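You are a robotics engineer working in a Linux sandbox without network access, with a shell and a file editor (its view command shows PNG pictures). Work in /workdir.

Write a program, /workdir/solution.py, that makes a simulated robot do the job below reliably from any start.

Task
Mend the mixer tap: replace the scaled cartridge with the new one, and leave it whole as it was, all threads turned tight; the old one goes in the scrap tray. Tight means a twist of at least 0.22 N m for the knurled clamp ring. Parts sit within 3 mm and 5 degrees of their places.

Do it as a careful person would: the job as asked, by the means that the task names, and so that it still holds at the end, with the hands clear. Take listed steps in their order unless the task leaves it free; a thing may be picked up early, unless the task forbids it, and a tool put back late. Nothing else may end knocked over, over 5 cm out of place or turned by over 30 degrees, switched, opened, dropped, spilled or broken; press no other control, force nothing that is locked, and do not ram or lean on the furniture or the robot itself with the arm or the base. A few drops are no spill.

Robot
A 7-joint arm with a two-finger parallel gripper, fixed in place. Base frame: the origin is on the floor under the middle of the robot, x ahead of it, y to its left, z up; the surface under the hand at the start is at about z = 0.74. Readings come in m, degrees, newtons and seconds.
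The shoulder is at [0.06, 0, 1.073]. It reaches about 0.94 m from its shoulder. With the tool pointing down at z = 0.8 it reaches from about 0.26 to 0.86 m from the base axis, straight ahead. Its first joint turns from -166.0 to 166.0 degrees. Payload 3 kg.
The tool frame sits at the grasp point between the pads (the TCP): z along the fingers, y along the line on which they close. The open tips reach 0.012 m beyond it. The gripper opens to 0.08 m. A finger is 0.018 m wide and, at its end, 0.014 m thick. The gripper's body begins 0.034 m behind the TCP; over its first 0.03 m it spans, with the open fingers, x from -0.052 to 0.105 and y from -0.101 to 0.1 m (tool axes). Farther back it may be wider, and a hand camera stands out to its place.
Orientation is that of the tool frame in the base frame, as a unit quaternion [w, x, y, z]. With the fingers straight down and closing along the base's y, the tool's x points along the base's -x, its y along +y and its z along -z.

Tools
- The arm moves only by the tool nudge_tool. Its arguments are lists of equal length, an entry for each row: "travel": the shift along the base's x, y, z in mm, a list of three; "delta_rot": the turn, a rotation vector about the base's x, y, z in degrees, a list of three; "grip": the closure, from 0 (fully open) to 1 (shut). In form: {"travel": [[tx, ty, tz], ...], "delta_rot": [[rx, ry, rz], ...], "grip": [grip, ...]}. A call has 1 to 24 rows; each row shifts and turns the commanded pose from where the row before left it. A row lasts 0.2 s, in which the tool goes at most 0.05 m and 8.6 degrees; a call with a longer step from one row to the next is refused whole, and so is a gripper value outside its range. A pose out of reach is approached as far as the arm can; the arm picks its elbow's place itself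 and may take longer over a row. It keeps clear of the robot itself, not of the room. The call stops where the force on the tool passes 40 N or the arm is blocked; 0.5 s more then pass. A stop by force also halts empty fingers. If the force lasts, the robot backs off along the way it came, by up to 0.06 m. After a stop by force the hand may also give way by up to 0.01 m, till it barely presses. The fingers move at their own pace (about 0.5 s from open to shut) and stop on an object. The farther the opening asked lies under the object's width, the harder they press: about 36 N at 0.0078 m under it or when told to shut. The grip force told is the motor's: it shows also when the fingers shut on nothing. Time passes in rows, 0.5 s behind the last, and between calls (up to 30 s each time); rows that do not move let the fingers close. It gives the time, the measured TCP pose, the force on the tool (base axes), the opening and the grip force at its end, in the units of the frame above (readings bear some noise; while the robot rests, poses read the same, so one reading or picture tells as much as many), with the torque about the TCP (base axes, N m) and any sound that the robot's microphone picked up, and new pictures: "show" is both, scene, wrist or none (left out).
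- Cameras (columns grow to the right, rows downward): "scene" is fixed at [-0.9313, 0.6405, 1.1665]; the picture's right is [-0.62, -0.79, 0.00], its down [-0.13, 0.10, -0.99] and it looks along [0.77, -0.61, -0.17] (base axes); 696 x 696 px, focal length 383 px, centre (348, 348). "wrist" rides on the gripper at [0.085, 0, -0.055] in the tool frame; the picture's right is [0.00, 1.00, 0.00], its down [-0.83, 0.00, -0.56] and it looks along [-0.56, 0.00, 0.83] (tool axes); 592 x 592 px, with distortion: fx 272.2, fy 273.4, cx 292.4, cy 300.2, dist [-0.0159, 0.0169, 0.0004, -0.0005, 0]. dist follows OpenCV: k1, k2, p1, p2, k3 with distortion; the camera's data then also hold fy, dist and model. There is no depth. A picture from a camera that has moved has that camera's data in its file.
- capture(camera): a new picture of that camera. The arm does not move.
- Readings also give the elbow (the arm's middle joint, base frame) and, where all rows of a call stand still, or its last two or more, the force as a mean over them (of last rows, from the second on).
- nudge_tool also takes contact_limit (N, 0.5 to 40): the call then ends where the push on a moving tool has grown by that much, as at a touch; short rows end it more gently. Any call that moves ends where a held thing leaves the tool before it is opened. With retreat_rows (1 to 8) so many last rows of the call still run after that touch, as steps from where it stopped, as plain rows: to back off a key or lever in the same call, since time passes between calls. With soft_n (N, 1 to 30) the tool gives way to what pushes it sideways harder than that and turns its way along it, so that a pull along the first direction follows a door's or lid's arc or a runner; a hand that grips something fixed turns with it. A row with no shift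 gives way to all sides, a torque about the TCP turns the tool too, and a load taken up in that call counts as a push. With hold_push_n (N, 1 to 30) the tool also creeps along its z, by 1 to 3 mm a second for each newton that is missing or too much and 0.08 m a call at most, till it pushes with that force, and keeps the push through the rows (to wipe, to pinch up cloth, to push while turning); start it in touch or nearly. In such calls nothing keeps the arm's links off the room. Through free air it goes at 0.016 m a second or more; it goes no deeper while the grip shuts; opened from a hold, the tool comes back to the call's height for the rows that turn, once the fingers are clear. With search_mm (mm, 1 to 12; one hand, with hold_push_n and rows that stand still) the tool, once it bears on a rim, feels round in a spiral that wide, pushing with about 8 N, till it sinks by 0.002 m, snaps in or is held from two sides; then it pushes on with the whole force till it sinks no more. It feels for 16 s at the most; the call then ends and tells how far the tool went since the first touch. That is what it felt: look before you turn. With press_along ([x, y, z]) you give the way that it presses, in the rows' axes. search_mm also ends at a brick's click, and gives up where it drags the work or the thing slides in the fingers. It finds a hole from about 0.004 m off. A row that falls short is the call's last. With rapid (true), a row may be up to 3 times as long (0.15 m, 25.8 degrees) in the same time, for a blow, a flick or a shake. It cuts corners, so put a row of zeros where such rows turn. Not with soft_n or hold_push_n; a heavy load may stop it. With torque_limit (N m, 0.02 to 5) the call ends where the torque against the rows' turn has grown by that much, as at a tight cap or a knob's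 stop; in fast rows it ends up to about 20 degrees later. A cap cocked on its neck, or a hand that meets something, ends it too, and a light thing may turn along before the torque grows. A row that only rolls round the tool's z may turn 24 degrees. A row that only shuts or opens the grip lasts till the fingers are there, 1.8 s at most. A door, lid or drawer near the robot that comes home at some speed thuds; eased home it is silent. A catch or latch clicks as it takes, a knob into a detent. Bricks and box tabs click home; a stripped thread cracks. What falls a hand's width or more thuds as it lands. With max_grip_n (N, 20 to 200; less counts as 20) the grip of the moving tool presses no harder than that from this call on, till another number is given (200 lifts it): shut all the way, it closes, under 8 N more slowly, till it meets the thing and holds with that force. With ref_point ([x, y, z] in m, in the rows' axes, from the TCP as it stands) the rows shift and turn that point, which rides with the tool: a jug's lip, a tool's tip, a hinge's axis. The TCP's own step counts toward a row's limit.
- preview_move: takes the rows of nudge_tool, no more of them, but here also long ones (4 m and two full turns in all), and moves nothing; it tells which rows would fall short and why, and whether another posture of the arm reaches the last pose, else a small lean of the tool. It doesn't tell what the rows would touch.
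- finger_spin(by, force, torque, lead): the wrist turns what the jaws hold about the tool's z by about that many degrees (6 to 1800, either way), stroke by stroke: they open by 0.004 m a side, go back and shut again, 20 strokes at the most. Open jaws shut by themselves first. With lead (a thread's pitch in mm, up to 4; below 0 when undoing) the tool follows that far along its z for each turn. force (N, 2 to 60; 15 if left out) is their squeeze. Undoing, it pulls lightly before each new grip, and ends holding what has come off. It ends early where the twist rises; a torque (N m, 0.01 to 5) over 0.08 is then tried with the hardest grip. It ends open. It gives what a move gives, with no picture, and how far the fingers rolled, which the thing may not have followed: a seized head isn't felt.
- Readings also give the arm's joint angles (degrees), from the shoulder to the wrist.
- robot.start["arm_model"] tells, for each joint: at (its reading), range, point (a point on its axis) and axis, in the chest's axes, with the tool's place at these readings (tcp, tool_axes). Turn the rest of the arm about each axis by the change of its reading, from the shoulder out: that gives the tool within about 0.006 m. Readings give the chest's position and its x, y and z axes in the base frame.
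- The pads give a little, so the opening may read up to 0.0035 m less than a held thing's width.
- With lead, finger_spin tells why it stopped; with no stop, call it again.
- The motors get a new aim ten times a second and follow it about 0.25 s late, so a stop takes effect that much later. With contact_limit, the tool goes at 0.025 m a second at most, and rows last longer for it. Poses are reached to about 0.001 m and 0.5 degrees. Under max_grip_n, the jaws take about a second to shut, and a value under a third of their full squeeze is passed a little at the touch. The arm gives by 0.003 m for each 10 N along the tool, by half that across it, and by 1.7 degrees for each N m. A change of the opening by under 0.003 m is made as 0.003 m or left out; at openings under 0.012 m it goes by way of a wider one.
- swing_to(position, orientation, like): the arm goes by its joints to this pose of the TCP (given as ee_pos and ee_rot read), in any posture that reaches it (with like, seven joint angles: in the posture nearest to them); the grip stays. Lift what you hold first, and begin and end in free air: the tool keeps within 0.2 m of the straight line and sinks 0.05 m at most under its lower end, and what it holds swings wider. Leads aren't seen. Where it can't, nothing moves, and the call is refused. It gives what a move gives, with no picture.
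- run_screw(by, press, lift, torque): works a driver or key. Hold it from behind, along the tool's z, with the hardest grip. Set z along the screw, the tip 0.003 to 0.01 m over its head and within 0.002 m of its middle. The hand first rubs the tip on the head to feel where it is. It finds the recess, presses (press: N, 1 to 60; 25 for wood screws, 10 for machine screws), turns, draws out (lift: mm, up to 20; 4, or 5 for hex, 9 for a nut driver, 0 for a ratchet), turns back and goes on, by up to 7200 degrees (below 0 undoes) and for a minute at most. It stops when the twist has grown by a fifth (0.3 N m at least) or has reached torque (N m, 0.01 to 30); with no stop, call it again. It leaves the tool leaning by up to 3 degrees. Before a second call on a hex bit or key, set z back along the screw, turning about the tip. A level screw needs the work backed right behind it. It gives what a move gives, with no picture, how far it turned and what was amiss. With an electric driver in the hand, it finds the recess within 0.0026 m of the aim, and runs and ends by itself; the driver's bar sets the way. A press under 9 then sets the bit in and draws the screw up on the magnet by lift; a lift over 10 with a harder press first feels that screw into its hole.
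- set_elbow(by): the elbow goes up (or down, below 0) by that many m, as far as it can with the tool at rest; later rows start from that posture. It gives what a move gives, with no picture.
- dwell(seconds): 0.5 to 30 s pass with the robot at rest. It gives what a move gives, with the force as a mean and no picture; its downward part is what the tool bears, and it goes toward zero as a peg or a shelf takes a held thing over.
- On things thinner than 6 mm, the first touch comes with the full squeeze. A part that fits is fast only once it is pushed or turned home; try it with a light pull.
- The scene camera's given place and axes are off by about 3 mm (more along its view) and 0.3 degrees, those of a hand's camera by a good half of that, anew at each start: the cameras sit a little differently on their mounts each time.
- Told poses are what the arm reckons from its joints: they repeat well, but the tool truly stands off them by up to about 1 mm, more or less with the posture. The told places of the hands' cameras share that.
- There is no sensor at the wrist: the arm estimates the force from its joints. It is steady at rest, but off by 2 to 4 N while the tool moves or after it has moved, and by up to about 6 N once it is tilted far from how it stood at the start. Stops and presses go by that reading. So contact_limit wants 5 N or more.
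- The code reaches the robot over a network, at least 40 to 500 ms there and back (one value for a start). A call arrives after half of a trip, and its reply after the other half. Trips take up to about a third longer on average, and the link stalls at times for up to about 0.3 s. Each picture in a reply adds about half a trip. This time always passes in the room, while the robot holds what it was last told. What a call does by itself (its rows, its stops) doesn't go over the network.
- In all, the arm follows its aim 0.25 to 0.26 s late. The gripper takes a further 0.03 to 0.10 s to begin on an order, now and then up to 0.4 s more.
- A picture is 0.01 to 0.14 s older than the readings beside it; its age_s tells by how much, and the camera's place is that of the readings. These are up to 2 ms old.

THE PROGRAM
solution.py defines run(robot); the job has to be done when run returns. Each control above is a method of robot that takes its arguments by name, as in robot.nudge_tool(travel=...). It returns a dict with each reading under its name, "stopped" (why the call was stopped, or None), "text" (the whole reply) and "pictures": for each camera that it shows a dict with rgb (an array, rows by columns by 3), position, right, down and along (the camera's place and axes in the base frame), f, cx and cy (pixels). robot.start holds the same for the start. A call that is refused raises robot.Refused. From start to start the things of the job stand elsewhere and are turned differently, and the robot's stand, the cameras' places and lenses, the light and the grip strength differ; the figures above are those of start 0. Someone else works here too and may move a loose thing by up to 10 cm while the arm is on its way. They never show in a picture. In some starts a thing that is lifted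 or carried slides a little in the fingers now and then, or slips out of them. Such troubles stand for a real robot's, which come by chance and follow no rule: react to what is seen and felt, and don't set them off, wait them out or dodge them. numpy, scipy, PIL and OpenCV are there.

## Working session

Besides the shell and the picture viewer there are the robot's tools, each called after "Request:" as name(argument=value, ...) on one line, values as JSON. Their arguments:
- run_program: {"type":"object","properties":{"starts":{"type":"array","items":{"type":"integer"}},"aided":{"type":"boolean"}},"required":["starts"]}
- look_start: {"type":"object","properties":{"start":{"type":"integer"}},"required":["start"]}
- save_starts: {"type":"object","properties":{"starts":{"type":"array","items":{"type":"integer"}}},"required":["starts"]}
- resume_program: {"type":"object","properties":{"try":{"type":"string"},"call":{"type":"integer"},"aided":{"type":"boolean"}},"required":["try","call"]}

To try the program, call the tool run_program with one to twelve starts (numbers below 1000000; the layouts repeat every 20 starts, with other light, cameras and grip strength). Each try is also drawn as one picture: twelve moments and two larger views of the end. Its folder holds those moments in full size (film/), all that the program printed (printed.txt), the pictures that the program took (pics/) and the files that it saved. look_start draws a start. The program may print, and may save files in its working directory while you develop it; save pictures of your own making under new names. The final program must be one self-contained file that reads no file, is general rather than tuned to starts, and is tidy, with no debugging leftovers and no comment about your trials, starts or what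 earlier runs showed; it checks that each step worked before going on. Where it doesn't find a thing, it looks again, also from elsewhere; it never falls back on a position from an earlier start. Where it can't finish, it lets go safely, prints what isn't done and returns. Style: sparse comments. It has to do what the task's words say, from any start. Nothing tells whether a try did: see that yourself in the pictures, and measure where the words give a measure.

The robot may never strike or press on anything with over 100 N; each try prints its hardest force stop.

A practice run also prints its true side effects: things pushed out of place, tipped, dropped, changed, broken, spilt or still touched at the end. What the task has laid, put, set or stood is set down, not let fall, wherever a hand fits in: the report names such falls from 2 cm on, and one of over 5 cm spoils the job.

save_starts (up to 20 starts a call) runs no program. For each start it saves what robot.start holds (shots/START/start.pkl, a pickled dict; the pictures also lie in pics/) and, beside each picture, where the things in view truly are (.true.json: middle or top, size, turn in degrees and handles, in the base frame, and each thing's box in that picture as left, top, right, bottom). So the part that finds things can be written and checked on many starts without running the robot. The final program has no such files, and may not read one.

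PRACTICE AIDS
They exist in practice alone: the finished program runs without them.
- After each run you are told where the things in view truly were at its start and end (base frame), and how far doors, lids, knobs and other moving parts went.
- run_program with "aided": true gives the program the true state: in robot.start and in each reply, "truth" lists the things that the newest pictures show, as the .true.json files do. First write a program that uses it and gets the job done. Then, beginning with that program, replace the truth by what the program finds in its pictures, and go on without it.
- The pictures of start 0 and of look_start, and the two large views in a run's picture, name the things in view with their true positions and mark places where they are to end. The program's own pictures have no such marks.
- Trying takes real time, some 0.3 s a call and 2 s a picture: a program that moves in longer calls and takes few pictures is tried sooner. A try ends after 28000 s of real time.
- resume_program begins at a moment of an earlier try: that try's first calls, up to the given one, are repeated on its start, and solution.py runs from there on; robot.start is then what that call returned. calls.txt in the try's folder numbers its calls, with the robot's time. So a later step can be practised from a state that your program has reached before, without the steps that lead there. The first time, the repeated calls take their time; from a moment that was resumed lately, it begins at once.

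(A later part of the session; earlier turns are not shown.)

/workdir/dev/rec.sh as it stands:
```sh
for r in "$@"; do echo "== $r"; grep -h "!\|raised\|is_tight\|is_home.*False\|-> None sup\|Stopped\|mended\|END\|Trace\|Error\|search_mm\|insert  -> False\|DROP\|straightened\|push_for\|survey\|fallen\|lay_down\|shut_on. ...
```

```bash
cd /workdir && sh dev/rec.sh 023_start3{1,2,3} | grep -v "shut_on\|take_fallen [a-z ]* \[\|the force on the tool changed" | cut -c1-190
```

```text
== 023_start31
 241.7   DROP old cartridge
 241.7  take_off raised Lost() w 0.0799
 245.6  on_tap old cartridge -> None sup 0.42 #37 tap [652.1 178.3 740.2 y45.0 0.0 0.0]
 271.7   survey old cartridge at [-220  -35   15] -> [-238  -69   38] lean 47 sup 0.22 #43 
 297.2   survey old cartridge at [  0   0 125] -> [ -2  -5 126] lean 13 sup 0.60 #47 TRUE [ -2  -5 125] tilt 11
 307.0    grasp_fallen old cartridge [650.4 179.6 832.5 y-0.2 10.9 6.6] list0 -> ([655.8 170.8 878.4 y119.9 0.5 0.6] 0.0240) 
 330.0    lay_down view -> None J [45.9, 10.3, -11.6, 160.1, -14.9, 17.8, -26.2] hand [344.2 189.2 787.9 y75.1 -9.6 2.3] lean 10 F [0.9, 0.2, -1.3] part lean 1 low 0.9
 352.9   survey old cartridge at [-208  226   33] -> [-208  225   35] lean 0 sup 0.69 #53 TRUE [-209  227   34] tilt 0
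 366.3   straightened [105.8, -38.9, -75.4, 150.6, -49.3, 53.3, -144.2] -> [33.2, -15.3, 0.5, 128.1, -0.1, 67.3, -0.1] 
 558.4   ! stopped in row 17: the torque grew by the amount asked; the commanded  None  [650.5 177.8 861.3 y18.3 -0.1 -0.0] [-2.3, -1.9, -0.3]
 565.8   is_tight  -> True [-0.12, 0.06, 0.26, 0.46, 0.4, 0.37, 0.2, 0.18]
 637.4   ! None thud  [608.8 -37.8 927.3 y-16.1 -2.3 -8.7] [1.1, -0.1, -1.0]
 637.4   DROP lever
 637.4  pick raised Lost() w 0.0799
 641.6  on_tap lever -> None sup 0.14 #97 tap [652.2 178.4 740.2 y45.0 0.0 0.0]
 659.8   survey lever at [-189 -127   12] -> [-161 -155   16] lean 159 sup 0.69 #101 TRUE [-145 -185   27] tilt 159
 679.7    grasp_fallen lever [644.2 -44.0 767.7 y351.2 34.9 154.8] list0 -> ([645.5 -46.7 768.4 y483.8 28.2 -0.8] 0.0430) 
 706.2    lay_down view -> None J [0.9, 26.5, 30.0, 144.9, -77.9, 59.7, 0.6] hand [416.2 117.8 767.0 y99.6 -41.7 -17.1] lean 45 F [1.3, 1.7, -2.4] part lean 90 low 1.7
 732.4   survey lever at [-219  114   23] -> [-208  111   21] lean 93 sup 0.58 #107 TRUE [-174  105   17] tilt 90
 751.5    grasp_fallen lever [419.1 119.2 761.8 y210.5 71.5 59.5] list0 -> ([423.2 113.7 765.7 y491.3 31.0 19.1] 0.0430) 
 760.5    take_fallen raised Lost() w 0.055
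 787.1   survey lever at [-208  111   21] -> [-207  112   21] lean 95 sup 0.56 #112 TRUE [-174  105   17] tilt 90
 808.2    grasp_fallen lever [418.9 119.8 762.4 y211.0 73.1 60.5] list1 -> ([423.0 114.1 766.0 y311.2 32.2 19.1] 0.0430) 
 817.8    take_fallen raised Lost() w 0.055
 839.8   survey lever at [-207  112   21] -> [-208  112   21] lean 95 sup 0.56 #117 TRUE [-174  105   17] tilt 90
 860.8    grasp_fallen lever [418.5 119.4 762.5 y209.8 73.1 60.9] list2 -> ([422.0 114.5 766.7 y490.4 20.9 11.1] 0.0430) 
 888.3    lay_down view -> None J [43.7, 64.3, -51.4, 97.9, 28.5, 74.6, -47.0] hand [591.8 -58.8 756.2 y27.7 -17.6 33.9] lean 38 F [1.0, -2.3, -0.6] part lean 31 low -0.4
 913.0   survey lever at [-219 -123   21] -> [-217 -125   12] lean 1 sup 0.73 #123 TRUE [-245 -144   15] tilt 0
The tap is mended.
END t=986 pics=134
== 023_start32
  54.7   DROP lever
  54.7  take_off raised Lost() w 0.08
 192.0   ! stopped in row 4: the held thing left the tool; the commanded pose is  None  [722.7 249.7 887.6 y188.1 0.1 -0.2] [-1.0, 1.5, -1.6]
 192.0  take_off raised Lost() w 0.0113
 221.1   DROP clamp ring
 221.1  take_off raised Lost() w 0.08
 276.8   DROP old cartridge
 276.8  take_off raised Lost() w 0.0798
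 280.0  on_tap old cartridge -> None sup 0.32 #41 tap [721.5 250.8 740.1 y60.2 0.0 0.0]
 304.5   survey old cartridge at [-135 -140   15] -> [-128 -151   18] lean 151 sup 0.29 #47 TRUE [-11 -11 126] tilt 45
 330.0   survey old cartridge at [  0   0 125] -> [ -9 -11 126] lean 45 sup 0.60 #51 TRUE [-11 -11 126] tilt 45
 340.6    grasp_fallen old cartridge [718.2 259.5 842.5 y0.5 42.3 16.1] list0 -> ([730.4 228.1 880.5 y107.0 1.9 4.5] 0.0240) 
 365.1    lay_down view -> None J [-13.7, 35.7, 12.2, 115.8, 44.3, 54.1, 37.9] hand [595.3 81.2 791.8 y-75.5 42.5 11.2] lean 44 F [-0.4, -1.6, 0.1] part lean 1 low 5.8
 385.5   survey old cartridge at [-206   29   38] -> [-205   29   34] lean 0 sup 0.64 #57 TRUE [-204   29   34] tilt 0
 398.9   spot_part old cartridge [593.0 88.4 744.9 y5.8 0.0 0.0] 0.1400 -> None sup 0.38 #60
 415.9    survey old cartridge at [-205   31   39] -> [-205   29   34] lean 0 sup 0.64 #64 TRUE [-204   29   34] tilt 0
 429.0   refit old cartridge [593.5 87.2 745.6 y7.3 0.0 0.0] -> None sup 0.04 #66
 445.5   refit old cartridge [635.3 136.8 743.6 y8.5 0.0 0.0] -> None sup 0.50 #71
 458.1   refit old cartridge [633.9 137.0 742.5 y-6.4 0.0 0.0] -> None sup 0.51 #74
 477.5   refit old cartridge [635.0 136.5 744.0 y6.3 0.0 0.0] -> None sup 0.50 #80
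 484.3   spot_part old cartridge [544.1 136.1 723.0 y5.7 0.0 0.0] 0.1400 -> None sup 0.24 #82
 501.4    survey old cartridge at [-188   97   17] -> [-191  102    2] lean 2 sup 0.49 #86 TRUE [-141   18   34] tilt 0
 531.7    survey old cartridge at [-140   20   15] -> [-141   18   34] lean 0 sup 0.64 #92 TRUE [-141   18   34] tilt 0
 541.8     grasp_fallen old cartridge [635.5 137.3 740.3 y-0.0 0.4 0.1] list0 -> ([635.5 137.0 787.3 y59.9 16.0 -8.9] 0.0240) 
 563.0     lay_down view -> None J [-1.8, 56.4, -6.3, 74.2, 31.0, 55.8, -114.6] hand [790.8 -30.9 787.6 y90.2 19.9 0.1] lean 20 F [-1.0, 1.1, -1.2] part lean 1 low 2.2
 585.9    survey old cartridge at [-209 -199   34] -> [-208 -200   34] lean 1 sup 0.64 #98 TRUE [-208 -200   34] tilt 0
 604.2   refit old cartridge [790.3 -30.0 741.2 y-1.7 0.0 0.0] -> None sup 0.50 #101
 618.6   refit old cartridge [790.3 -29.7 740.6 y-0.2 0.0 0.0] -> None sup 0.51 #104
 618.6  pick raised Failure('the old cartridge could not be picked up') w 0.0798
 618.6 remove raised Failure('the old cartridge could not be picked up') w 0.0798
Stopped: the old cartridge could not be picked up. Not done: remove the old cartridge; fit the new cartridge; fit the clamp ring; fit the shroud; fit the lever.
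END t=623 pics=104
== 023_start33
  55.8   DROP lever
  55.8  take_off raised Lost() w 0.0799
  62.1  on_tap lever -> None sup 0.18 #15 tap [616.4 285.5 740.2 y44.9 0.0 0.0]
  84.8   survey lever at [ -75 -110   15] -> [ -47 -120   12] lean 1 sup 0.64 #21 TRUE [ -80 -106   15] tilt 0
 104.4    grasp_fallen lever [667.9 166.7 740.6 y21.1 -0.9 -0.5] list0 -> ([667.6 167.1 757.6 y156.1 -1.8 -2.3] 0.0430) 
 128.0    lay_down view -> None J [38.1, 20.9, -5.0, 153.1, 0.9, 7.2, -57.7] hand [397.1 208.9 757.6 y90.2 -1.9 -0.0] lean 2 F [0.0, -1.3, 1.0] part lean 1 low -0.2
 150.4   survey lever at [-207  102   12] -> [-208  102   12] lean 1 sup 0.67 #27 TRUE [-207  136   15] tilt 0
 183.1   DROP shroud
 183.1  take_off raised Lost() w 0.0797
 199.8   ! stopped in row 6: the held thing left the tool; the commanded pose is  thud  [581.7 115.3 927.0 y45.0 -0.1 0.7] [0.6, 0.7, 0.7]
 199.8   set_down raised Lost() w 0.0
 199.8  park raised Lost() w 0.0
 207.3  on_tap shroud -> None sup 0.25 #34 tap [616.5 285.3 740.2 y44.9 0.0 0.0]
 230.5   survey shroud at [ -55 -110   15] -> [ -56 -103   10] lean 179 sup 0.61 #40 TRUE [ -57 -103    9] tilt 180
 239.8    grasp_fallen shroud [649.1 172.7 759.3 y117.6 -165.8 -68.5] list0 -> ([650.8 171.1 762.7 y497.4 19.5 20.8] 0.0465) 
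 266.8    lay_down view -> None J [36.1, 41.2, -20.1, 120.1, -65.5, 52.7, -28.1] hand [590.8 13.1 766.4 y104.4 -58.1 -14.6] lean 60 F [-0.8, -4.1, 3.3] part lean 90 low -0.9
 292.3   survey shroud at [-216 -187   23] -> [-221 -180   22] lean 88 sup 0.41 #46 TRUE [-223 -181   24] tilt 90
 320.7   survey shroud at [-220 -180   15] -> [-221 -180   23] lean 88 sup 0.40 #52 TRUE [-223 -181   24] tilt 90
 344.2   survey shroud at [  0   0 125] -> False sup 0.00 #56 TRUE [-223 -181   24] tilt 90
 369.3   survey shroud at [-240 -160   15] -> [-222 -180   24] lean 90 sup 0.44 #60 TRUE [-223 -181   24] tilt 90
 392.5   survey shroud at [-130  170   15] -> [-120  180   18] lean 86 sup 0.31 #64 TRUE [-223 -181   24] tilt 90
 416.7   survey shroud at [-95 170  15] -> [-119  180   17] lean 87 sup 0.31 #68 TRUE [-223 -181   24] tilt 90
 426.6    grasp_fallen shroud [584.7 10.3 764.4 y5.5 88.8 16.3] list0 -> ([588.5 -8.4 768.2 y98.7 36.9 11.0] 0.0465) 
 447.4    ! stopped in row 17: the held thing left the tool; the commanded pose is thud  [513.6 80.6 964.8 y-30.7 45.4 12.5] [0.3, -1.8, -1.5]
 447.4    lay_down raised Lost() w 0.0
 466.7   survey shroud at [-222 -180   24] -> [-269 -183   10] lean 101 sup 0.33 #74 TRUE [ -36 -125    9] tilt 180
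 496.2   survey shroud at [ -40 -115   15] -> [ -36 -125    9] lean 179 sup 0.58 #80 TRUE [ -36 -125    9] tilt 180
 506.4    grasp_fallen shroud [679.2 171.3 759.1 y56.7 -177.7 25.0] list1 -> ([679.7 170.8 763.1 y497.3 5.9 5.8] 0.0465) 
 532.3    lay_down view -> None J [42.8, 48.0, -31.7, 115.9, -63.1, 46.9, -30.9] hand [626.8 -21.8 769.6 y105.5 -61.4 -17.5] lean 64 F [-1.0, -3.2, 2.6] part lean 109 low -0.4
 558.0   survey shroud at [-215 -236   23] -> [-229 -259   10] lean 180 sup 0.55 #86 TRUE [-231 -260    9] tilt 180
 567.7    grasp_fallen shroud [637.0 -60.3 759.2 y77.9 179.8 8.1] list0 -> ([637.0 -60.3 758.2 y317.3 35.2 38.2] 0.0465) 
 580.0    take_fallen raised Lost() w 0.0
 602.3   survey shroud at [-229 -259   10] -> [-280 -257   14] lean 83 sup 0.21 #91 TRUE [-187 -209    9] tilt 180
 631.4   survey shroud at [-270  110   15] -> [-286   88   18] lean 97 sup 0.32 #97 TRUE [-187 -209    9] tilt 180
 645.7   straightened [107.5, -56.0, -78.5, 149.9, -62.0, 66.5, -136.0] -> [30.5, -15.4, 0.4, 128.2, -0.1, 67.1, 0.1] 
 661.3   survey shroud at [  0   0 125] -> False sup 0.00 #101 TRUE [-187 -209    9] tilt 180
 686.7   survey shroud at [-270   80   15] -> [-288   55   19] lean 100 sup 0.32 #105 TRUE [-187 -209    9] tilt 180
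 712.4   survey shroud at [-175 -215   15] -> [-186 -208    9] lean 180 sup 0.58 #109 TRUE [-187 -209    9] tilt 180
 721.4    grasp_fallen shroud [631.9 6.5 758.5 y-104.8 27.3 177.4] list1 -> ([631.9 6.5 757.5 y42.4 22.2 -24.9] 0.0465) 
 748.7    lay_down view -> None J [10.0, 38.5, 6.1, 120.7, -81.7, 63.2, -18.8] hand [591.0 12.7 763.5 y102.5 -55.7 -17.6] lean 58 F [-0.5, -4.4, 0.7] part lean 90 low -1.8
 774.5   survey shroud at [-215 -181   22] -> [-231 -207    9] lean 179 sup 0.57 #115 TRUE [-231 -207    9] tilt 180
 783.3    grasp_fallen shroud [598.7 -24.0 758.8 y-29.4 -112.8 139.5] list0 -> ([598.7 -24.0 757.8 y47.3 24.6 -22.8] 0.0465) 
 806.3    ! stopped in row 4: the held thing left the tool; the commanded pose is  thud  [450.5 154.5 869.9 y104.4 -56.2 -14.5] [0.6, -2.5, 3.1]
 806.3    lay_down raised Lost() w 0.0
 831.1   survey shroud at [-231 -207    9] -> [-282 -207    8] lean 78 sup 0.42 #121 TRUE [-244  -22    9] tilt 180
 850.8   straightened [-103.3, -27.6, 104.4, 109.1, 29.1, 66.7, -54.5] -> [9.3, -15.3, 0.5, 128.0, 0.2, 67.4, 0.0] 
 866.1   survey shroud at [-230  -30   15] -> [-244  -23    9] lean 179 sup 0.58 #127 TRUE [-244  -22    9] tilt 180
 876.0    grasp_fallen shroud [459.9 97.1 758.5 y28.7 -166.0 67.0] list1 -> ([459.9 97.2 757.5 y332.8 24.8 45.8] 0.0465) 
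 902.9    lay_down view -> None J [-0.1, 36.1, -5.5, 119.2, 99.0, 29.5, -136.8] hand [644.0 -39.3 763.6 y40.6 25.1 -28.9] lean 38 F [1.0, -0.9, 2.3] part lean 90 low -0.8
 925.8   survey shroud at [-203 -249   23] -> [-201 -244   24] lean 89 sup 0.46 #133 TRUE [-202 -244   24] tilt 90
 955.5   survey shroud at [-200 -250   15] -> [-208 -246   24] lean 33 sup 0.28 #139 TRUE [-202 -244   24] tilt 90
 979.7   survey shroud at [  0   0 125] -> False sup 0.00 #143 TRUE [-202 -244   24] tilt 90
 993.3   ! None None OUT OF REACH [839.8 170.9 986.5 y-66.9 0.1 -0.2] [0.4, -0.9, 0.6]
1000.6   ! None None OUT OF REACH [863.7 47.4 936.2 y94.0 0.2 -0.3] [0.9, -0.9, 0.1]
1002.5   ! None None OUT OF REACH [863.4 50.0 936.6 y97.7 0.2 -0.3] [-0.4, -0.1, -0.3]
1003.3   survey shroud at [  45 -300   15] -> [  26 -275   35] lean 64 sup 0.38 #147 TRUE [-202 -244   24] tilt 90
1027.0   survey shroud at [-270 -380   15] -> [-288 -414   17] lean 105 sup 0.32 #151 TRUE [-202 -244   24] tilt 90
1052.6   survey shroud at [ -60 -330   15] -> [ -37 -305   35] lean 63 sup 0.26 #155 TRUE [-202 -244   24] tilt 90
1062.2    grasp_fallen shroud [639.9 -35.8 764.0 y0.4 -62.9 62.4] list0 -> ([648.5 -28.5 767.9 y51.2 -20.5 37.5] 0.0465) 
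1073.9    ! stopped in row 5: the held thing left the tool; the commanded pose is  None  [664.2 -19.5 788.6 y51.1 -20.5 37.5] [-0.9, -0.6, -0.8]
1073.9    take_fallen raised Lost() w 0.0
1097.0   survey shroud at [-201 -244   24] -> [-172 -242    9] lean 179 sup 0.59 #160 TRUE [-173 -242    9] tilt 180
1106.3    grasp_fallen shroud [665.4 -7.3 758.8 y66.8 -179.2 9.3] list1 -> ([665.4 -7.3 757.8 y47.2 24.8 -22.4] 0.0465) 
1132.5    lay_down view -> None J [27.7, 39.3, -12.1, 120.1, -69.4, 54.9, -26.9] hand [590.8 13.4 764.7 y104.2 -56.0 -14.1] lean 58 F [-0.8, -2.8, 2.1] part lean 90 low -1.2
1158.3   survey shroud at [-214 -182   22] -> [-229 -208   10] lean 180 sup 0.58 #166 TRUE [-230 -209    9] tilt 180
1168.1    grasp_fallen shroud [601.4 -23.7 759.3 y-131.9 38.3 175.5] list0 -> ([601.4 -23.7 758.3 y47.4 24.2 -22.8] 0.0465) 
1193.4    lay_down view -> None J [22.9, 37.2, -4.5, 120.4, -65.8, 61.1, -36.7] hand [573.9 30.6 773.3 y109.8 -56.2 -9.1] lean 57 F [-0.7, -4.3, 0.7] part lean 91 low 9.5
1219.1   survey shroud at [-213 -158   33] -> [-229 -148   23] lean 87 sup 0.39 #172 TRUE [-231 -149   24] tilt 90
1249.4   survey shroud at [-220 -135   15] -> [-231 -148   25] lean 89 sup 0.43 #178 TRUE [-231 -149   24] tilt 90
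1273.5   survey shroud at [  0   0 125] -> False sup 0.00 #182 TRUE [-231 -149   24] tilt 90
1299.7   survey shroud at [-245 -140   15] -> [-289 -144   19] lean 106 sup 0.47 #186 TRUE [-231 -149   24] tilt 90
1325.9   survey shroud at [-270 -380   15] -> [-282 -405    8] lean 76 sup 0.31 #190 TRUE [-231 -149   24] tilt 90
1350.3   survey shroud at [-225 -170   15] -> [-230 -148   24] lean 89 sup 0.45 #194 TRUE [-231 -149   24] tilt 90
1359.8    grasp_fallen shroud [519.5 -14.4 761.6 y-86.7 74.8 -74.6] list0 -> ([518.1 -17.2 765.8 y45.9 25.1 -8.1] 0.0465) 
1368.7    take_fallen raised Lost() w 0.0
1379.9   straightened [69.9, -17.2, -81.6, 148.2, 16.8, 32.4, -71.8] -> [-3.8, -15.4, -0.4, 128.2, -0.2, 67.2, 0.3] 
1395.5   survey shroud at [-289 -144   19] -> [-251 -138   37] lean 111 sup 0.31 #199 TRUE [-231 -149   24] tilt 90
1424.3   survey shroud at [-225 -130   15] -> [-230 -148   24] lean 89 sup 0.45 #205 TRUE [-231 -149   24] tilt 90
1448.1   survey shroud at [  0   0 125] -> False sup 0.00 #209 TRUE [-231 -149   24] tilt 90
1473.3   survey shroud at [-245 -150   15] -> [-230 -148   24] lean 89 sup 0.45 #213 TRUE [-231 -149   24] tilt 90
1498.8   survey shroud at [-270 -390   15] -> [-278 -425    8] lean 106 sup 0.28 #217 TRUE [-231 -149   24] tilt 90
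1523.7   survey shroud at [-220 -165   15] -> [-230 -148   24] lean 89 sup 0.44 #221 TRUE [-231 -149   24] tilt 90
1532.7    grasp_fallen shroud [555.9 27.1 764.3 y7.4 87.0 19.0] list1 -> ([559.4 11.5 764.6 y100.6 35.3 12.0] 0.0465) 
1560.1    lay_down view -> None J [132.2, -41.9, -132.6, 139.4, 22.3, 26.4, 49.5] hand [485.3 118.6 760.1 y-75.7 40.6 10.3] lean 42 F [2.0, 1.3, -0.3] part lean 6 low 3.4
1565.7  retrieve raised OutOfReach('the shroud could not be stood up again') w 0.0588
1565.7 remove raised OutOfReach('the shroud could not be stood up again') w 0.0588
Stopped: the shroud could not be stood up again. Not done: remove the shroud; remove the clamp ring; remove the old cartridge; fit the new cartridge; fit the clamp ring; fit the shroud; fit 
END t=1568 pics=223
```

```bash
cd /workdir && grep -n "" runs/023_start23/printed.txt | sed -n '/DROP clamp/,/remove old/p' | cut -c1-170; echo; grep -n "" runs/023_start32/printed.txt | sed -n '/left the tool/,/remove old/p' | cut -c1-170; echo;  grep -n "" runs/023_start22/printed.txt | sed -n '/install clamp/,/DROP shroud/p' | cut -c1-170
```

```text
61: 286.8   DROP clamp ring
62: 286.8  take_off raised Lost() w 0.0799
63: 293.0  free_spot clamp ring -> [661.9 -60.3 740.1 y44.9 0.0 0.0] 
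64: 296.4  on_tap clamp ring -> [0.0 -0.0 4.3 y0.0 0.1 0.1] sup 0.78 #46 tap [651.8 247.5 740.1 y44.9 0.0 0.0]
65: 296.4  take_off clamp ring [0.0 -0.0 4.3 y0.0 0.1 0.1]
66: 302.4   on_tap clamp ring -> [0.5 0.4 4.6 y0.0 -0.5 0.1] sup 0.68 #47 tap [651.7 247.7 740.1 y44.9 0.0 0.0]
67: 304.8   shut_on 0.0410 -> None w 0.0403 gf 37.3
68: 309.9   twist 276 of 276 F [2.1, 1.1, 0.5] T -0.13
69: 314.2   measure_held view -> None [1.6 0.9 -20.9 y0.0 -0.3 0.8]sup 0.74 #48 w 0.0411
70: 314.2  park [661.9 -60.3 740.1 y44.9 0.0 0.0]
71: 321.5   measure_held view -> None [2.9 -0.5 -21.3 y0.0 -0.0 -1.2]sup 0.76 #49 w 0.0411
72: 325.7   press 4 8 -> None F [1.0, -0.8, 2.8] [-208.9 -226.4 1.3 y-0.4 0.5 -2.0]
73: 327.8   set_down [661.3 -62.3 761.0 y44.9 0.8 -0.4] 0.7401 -> [663.7 -60.1 741.4 y44.6 1.8 -1.1] 
74: 328.6   spot_part clamp ring [663.7 -60.1 741.4 y44.6 1.8 -1.1] 0.0600 -> [663.9 -60.0 739.6 y0.0 0.0 0.0] sup 0.30 #50
75: 328.6 remove old cartridge

57: 192.0   ! stopped in row 4: the held thing left the tool; the commanded pose is  None  [722.7 249.7 887.6 y188.1 0.1 -0.2] [-1.0, 1.5, -1.6]
58: 192.0  take_off raised Lost() w 0.0113
59: 199.2  free_spot clamp ring -> [539.1 136.2 740.1 y45.1 0.0 0.0] 
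60: 202.8  on_tap clamp ring -> [0.0 -0.0 4.3 y0.0 0.1 0.1] sup 0.77 #32 tap [722.7 249.9 740.1 y45.0 0.0 0.0]
61: 202.8  take_off clamp ring [0.0 -0.0 4.3 y0.0 0.1 0.1]
62: 209.0   on_tap clamp ring -> [0.5 0.5 4.4 y0.0 -0.4 0.2] sup 0.65 #33 tap [722.7 249.7 740.1 y45.1 0.0 0.0]
63: 211.5   shut_on 0.0410 -> None w 0.0414 gf 44.7
64: 216.7   twist 273 of 274 F [-1.6, 2.4, -0.4] T -0.66
65: 221.1   DROP clamp ring
66: 221.1  take_off raised Lost() w 0.08
67: 227.2  free_spot clamp ring -> [539.1 136.3 740.1 y45.1 0.0 0.0] 
68: 231.1  on_tap clamp ring -> [0.1 -0.0 4.6 y0.0 0.1 0.2] sup 0.77 #35 tap [721.0 249.8 740.1 y52.5 0.0 0.0]
69: 231.1  take_off clamp ring [0.1 -0.0 4.6 y0.0 0.1 0.2]
70: 237.2   on_tap clamp ring -> [0.5 0.5 4.6 y0.0 -0.4 0.1] sup 0.65 #36 tap [721.2 249.7 740.1 y52.6 0.0 0.0]
71: 239.7   shut_on 0.0410 -> None w 0.0413 gf 44.9
72: 244.9   twist 273 of 274 F [-2.0, 1.5, -0.2] T -0.72
73: 249.3   measure_held view -> None [0.7 -0.6 -21.8 y0.0 -0.3 -1.8]sup 0.72 #37 w 0.0409
74: 249.3  park [539.1 136.3 740.1 y45.1 0.0 0.0]
75: 256.5   measure_held view -> None [1.4 1.0 -22.6 y0.0 -0.0 -1.2]sup 0.75 #38 w 0.0409
76: 260.8   press 4 8 -> None F [-1.0, 1.1, 2.7] [-200.2 76.9 -1.0 y-8.0 0.3 0.3]
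77: 263.0   set_down [538.7 136.6 761.9 y45.1 -1.1 1.5] 0.7401 -> [538.6 137.3 739.1 y44.7 -0.1 0.4] 
78: 263.8   spot_part clamp ring [538.6 137.3 739.1 y44.7 -0.1 0.4] 0.0600 -> [538.4 136.6 739.8 y0.0 0.0 0.0] sup 0.29 #39
79: 263.8 remove old cartridge

95: 333.2 install clamp ring
96: 333.2  pick clamp ring
97: 337.1   spot_part clamp ring [437.2 363.7 740.9 y0.0 0.0 0.0] 0.1400 -> [437.1 363.3 746.7 y0.0 0.0 0.0] sup 0.24 #53
98: 337.1   grasp_for view clamp ring -> [437.1 363.3 767.7 y20.0 0.0 0.0] 
99: 341.5   refit clamp ring [437.1 363.3 746.7 y0.0 0.0 0.0] -> [436.5 363.5 741.1 y0.0 0.0 0.0] sup 0.77 #54
100: 345.9   refit clamp ring [436.5 363.5 741.1 y20.0 0.0 0.0] -> [436.1 363.9 741.0 y20.0 0.0 0.0] sup 0.82 #55
101: 347.4   shut_on 0.0410 -> None w 0.0413 gf 32.2
102: 350.8   measure_held view -> None [0.6 -0.7 -22.0 y-0.0 -0.1 -1.2]sup 0.78 #56 w 0.0413
103: 350.8  insert  strict=True
104: 354.0   measure_held view -> None [0.1 -0.9 -22.1 y-0.0 -0.4 -1.1]sup 0.81 #57 w 0.0413
105: 357.5   measure_held view -> None [-0.0 -0.8 -21.8 y-0.0 -0.4 -0.9]sup 0.82 #58 w 0.0413
106: 360.7   measure_held view -> None [-0.3 -0.8 -21.8 y-0.0 -0.5 -0.7]sup 0.80 #59 w 0.0413
107: 364.0   measure_held view -> None [-0.3 -0.8 -21.7 y-0.0 -0.6 -0.8]sup 0.81 #60 w 0.0413
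108: 367.3   measure_held view -> None [-0.1 -0.7 -21.6 y-0.0 -0.6 -0.9]sup 0.82 #61 w 0.0413
109: 367.3   align True -> True miss [0.1 0.3 0.1 y-0.1 0.2 -0.2]
110: 371.0   press 7 14 soft_n=5 -> None F [-2.8, -2.2, 5.2] [-0.1 0.2 105.7 y0.4 0.1 -0.2]
111: 371.0  insert  -> True 
112: 371.0  screw_down 
113: 376.1   on_tap clamp ring -> [0.4 -0.1 4.3 y0.0 0.0 0.2] sup 0.66 #62 tap [615.7 354.1 740.5 y44.6 0.0 0.0]
114: 378.9   shut_on 0.0410 -> None w 0.0416 gf 31.7
115: 383.7   twist -230 of -230 F [2.2, 2.0, 5.0] T 0.0
116: 389.1   on_tap clamp ring -> [0.4 0.0 3.5 y0.0 -0.0 -0.0] sup 0.66 #63 tap [615.7 354.3 740.5 y44.7 0.0 0.0]
117: 392.1   shut_on 0.0410 -> None w 0.0405 gf 32.1
118: 396.7   twist -226 of -226 F [7.9, 5.6, -2.5] T 0.15
119: 402.6   on_tap clamp ring -> [0.4 0.2 2.2 y0.0 -0.1 0.1] sup 0.66 #64 tap [615.8 354.0 740.5 y44.8 0.0 0.0]
120: 405.4   shut_on 0.0410 -> None w 0.0416 gf 31.9
121: 410.1   twist -226 of -226 F [6.7, 4.9, -0.2] T 0.06
122: 415.5   on_tap clamp ring -> [0.4 0.3 1.3 y0.0 -0.0 0.3] sup 0.65 #65 tap [615.7 354.2 740.5 y44.9 0.0 0.0]
123: 418.4   shut_on 0.0410 -> None w 0.0402 gf 32.2
124: 422.9   twist -225 of -225 F [8.3, 4.2, -0.6] T 0.01
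125: 428.8   on_tap clamp ring -> [0.3 0.2 0.5 y0.0 -0.0 0.1] sup 0.69 #66 tap [615.7 354.1 740.5 y44.8 0.0 0.0]
126: 431.6   shut_on 0.0410 -> None w 0.0416 gf 32.1
127: 436.1   ! stopped in row 19: the torque grew by the amount asked; the commanded  None  [615.7 354.9 862.3 y17.9 0.0 -0.2] [2.0, -0.1, -2.0]
128: 436.1   twist -206 of -226 F [2.0, -0.1, -2.0] T -0.56
129: 443.8   is_tight  -> True [0.52, 0.59, 0.25, 0.37, 0.3, 0.04, 0.48, 0.57]
130: 444.8   twist 1 of 2 F [0.6, 0.5, -1.3] T -0.29
131: 444.8  screw_down  -> True 
132: 450.5  on_tap clamp ring -> [0.2 -0.1 -0.3 y0.0 0.2 0.2] sup 0.82 #67 tap [617.4 354.6 740.5 y43.8 0.0 0.0]
133: 450.5  is_home clamp ring -> True 
134: 450.5 install shroud
135: 450.5  pick shroud
136: 454.4   spot_part shroud [393.4 309.3 740.4 y0.0 0.0 0.0] 0.1400 -> [394.0 309.4 739.3 y0.0 0.0 0.0] sup 0.20 #68
137: 454.4   grasp_for view shroud -> [394.0 309.4 753.8 y40.0 0.0 0.0] 
138: 458.6   refit shroud [394.0 309.4 739.3 y0.0 0.0 0.0] -> [393.3 309.1 740.6 y0.0 0.0 0.0] sup 0.81 #69
139: 463.0   refit shroud [393.3 309.1 740.6 y40.0 0.0 0.0] -> [393.3 309.2 740.3 y40.0 0.0 0.0] sup 0.85 #70
140: 465.1   shut_on 0.0465 -> None w 0.0470 gf 31.9
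141: 470.5   ! None thud  [617.5 354.2 926.8 y44.1 -5.1 2.5] [0.0, -0.5, 0.0]
142: 470.5   DROP shroud
```

```bash
cd /workdir && grep -h "refit" runs/0{19,22,23}*/printed.txt | awk '{s=$(NF-1); r=($0 ~ /None/)?"None":"ok"; print $3,r,s}' | sort | awk '{k=$1" "$2; a[k]=a[k]" "$3} END{for(k in a) print k":"a[k]}' | sort | cut -c1-700
```

```text
clamp None: 0.37 0.38 0.38 0.39 0.39 0.41
clamp ok: 0.70 0.70 0.71 0.72 0.77 0.77 0.77 0.77 0.78 0.78 0.78 0.79 0.79 0.79 0.79 0.80 0.80 0.80 0.80 0.80 0.81 0.81 0.81 0.81 0.81 0.81 0.81 0.81 0.81 0.82 0.82 0.82 0.82 0.82 0.82 0.83 0.83 0.84 0.84 0.84
lever None: 0.08
lever ok: 0.69 0.69 0.72 0.72 0.73 0.73 0.74 0.75 0.75 0.75 0.75 0.76 0.76 0.77 0.77 0.77 0.77 0.77 0.77 0.78 0.78 0.78 0.78 0.79 0.79 0.80 0.80 0.81 0.81 0.81 0.81 0.81 0.82 0.82 0.82 0.83 0.84 0.85
new None: 0.03 0.51
new ok: 0.61 0.61 0.63 0.65 0.66 0.66 0.66 0.66 0.66 0.67 0.67 0.67 0.67 0.67 0.67 0.67 0.67 0.67 0.68 0.68 0.68 0.68 0.68 0.68 0.68 0.69 0.69 0.69 0.70 0.70 0.70 0.71 0.71 0.72 0.72 0.73 0.73 0.73 0.73 0.73 0.73 0.73 0.74 0.74 0.74 0.74 0.76
old None: 0.04 0.48 0.49 0.49 0.49 0.49 0.50 0.50 0.50 0.50 0.50 0.50 0.51 0.51 0.51 0.51 0.51 0.51
old ok: 0.52 0.53 0.53 0.54 0.55 0.55 0.56 0.58
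shroud ok: 0.69 0.71 0.71 0.72 0.75 0.76 0.76 0.76 0.76 0.77 0.77 0.77 0.78 0.78 0.78 0.79 0.79 0.80 0.81 0.81 0.81 0.81 0.81 0.81 0.81 0.81 0.82 0.82 0.82 0.82 0.82 0.83 0.83 0.84 0.85 0.85 0.85 0.88
```

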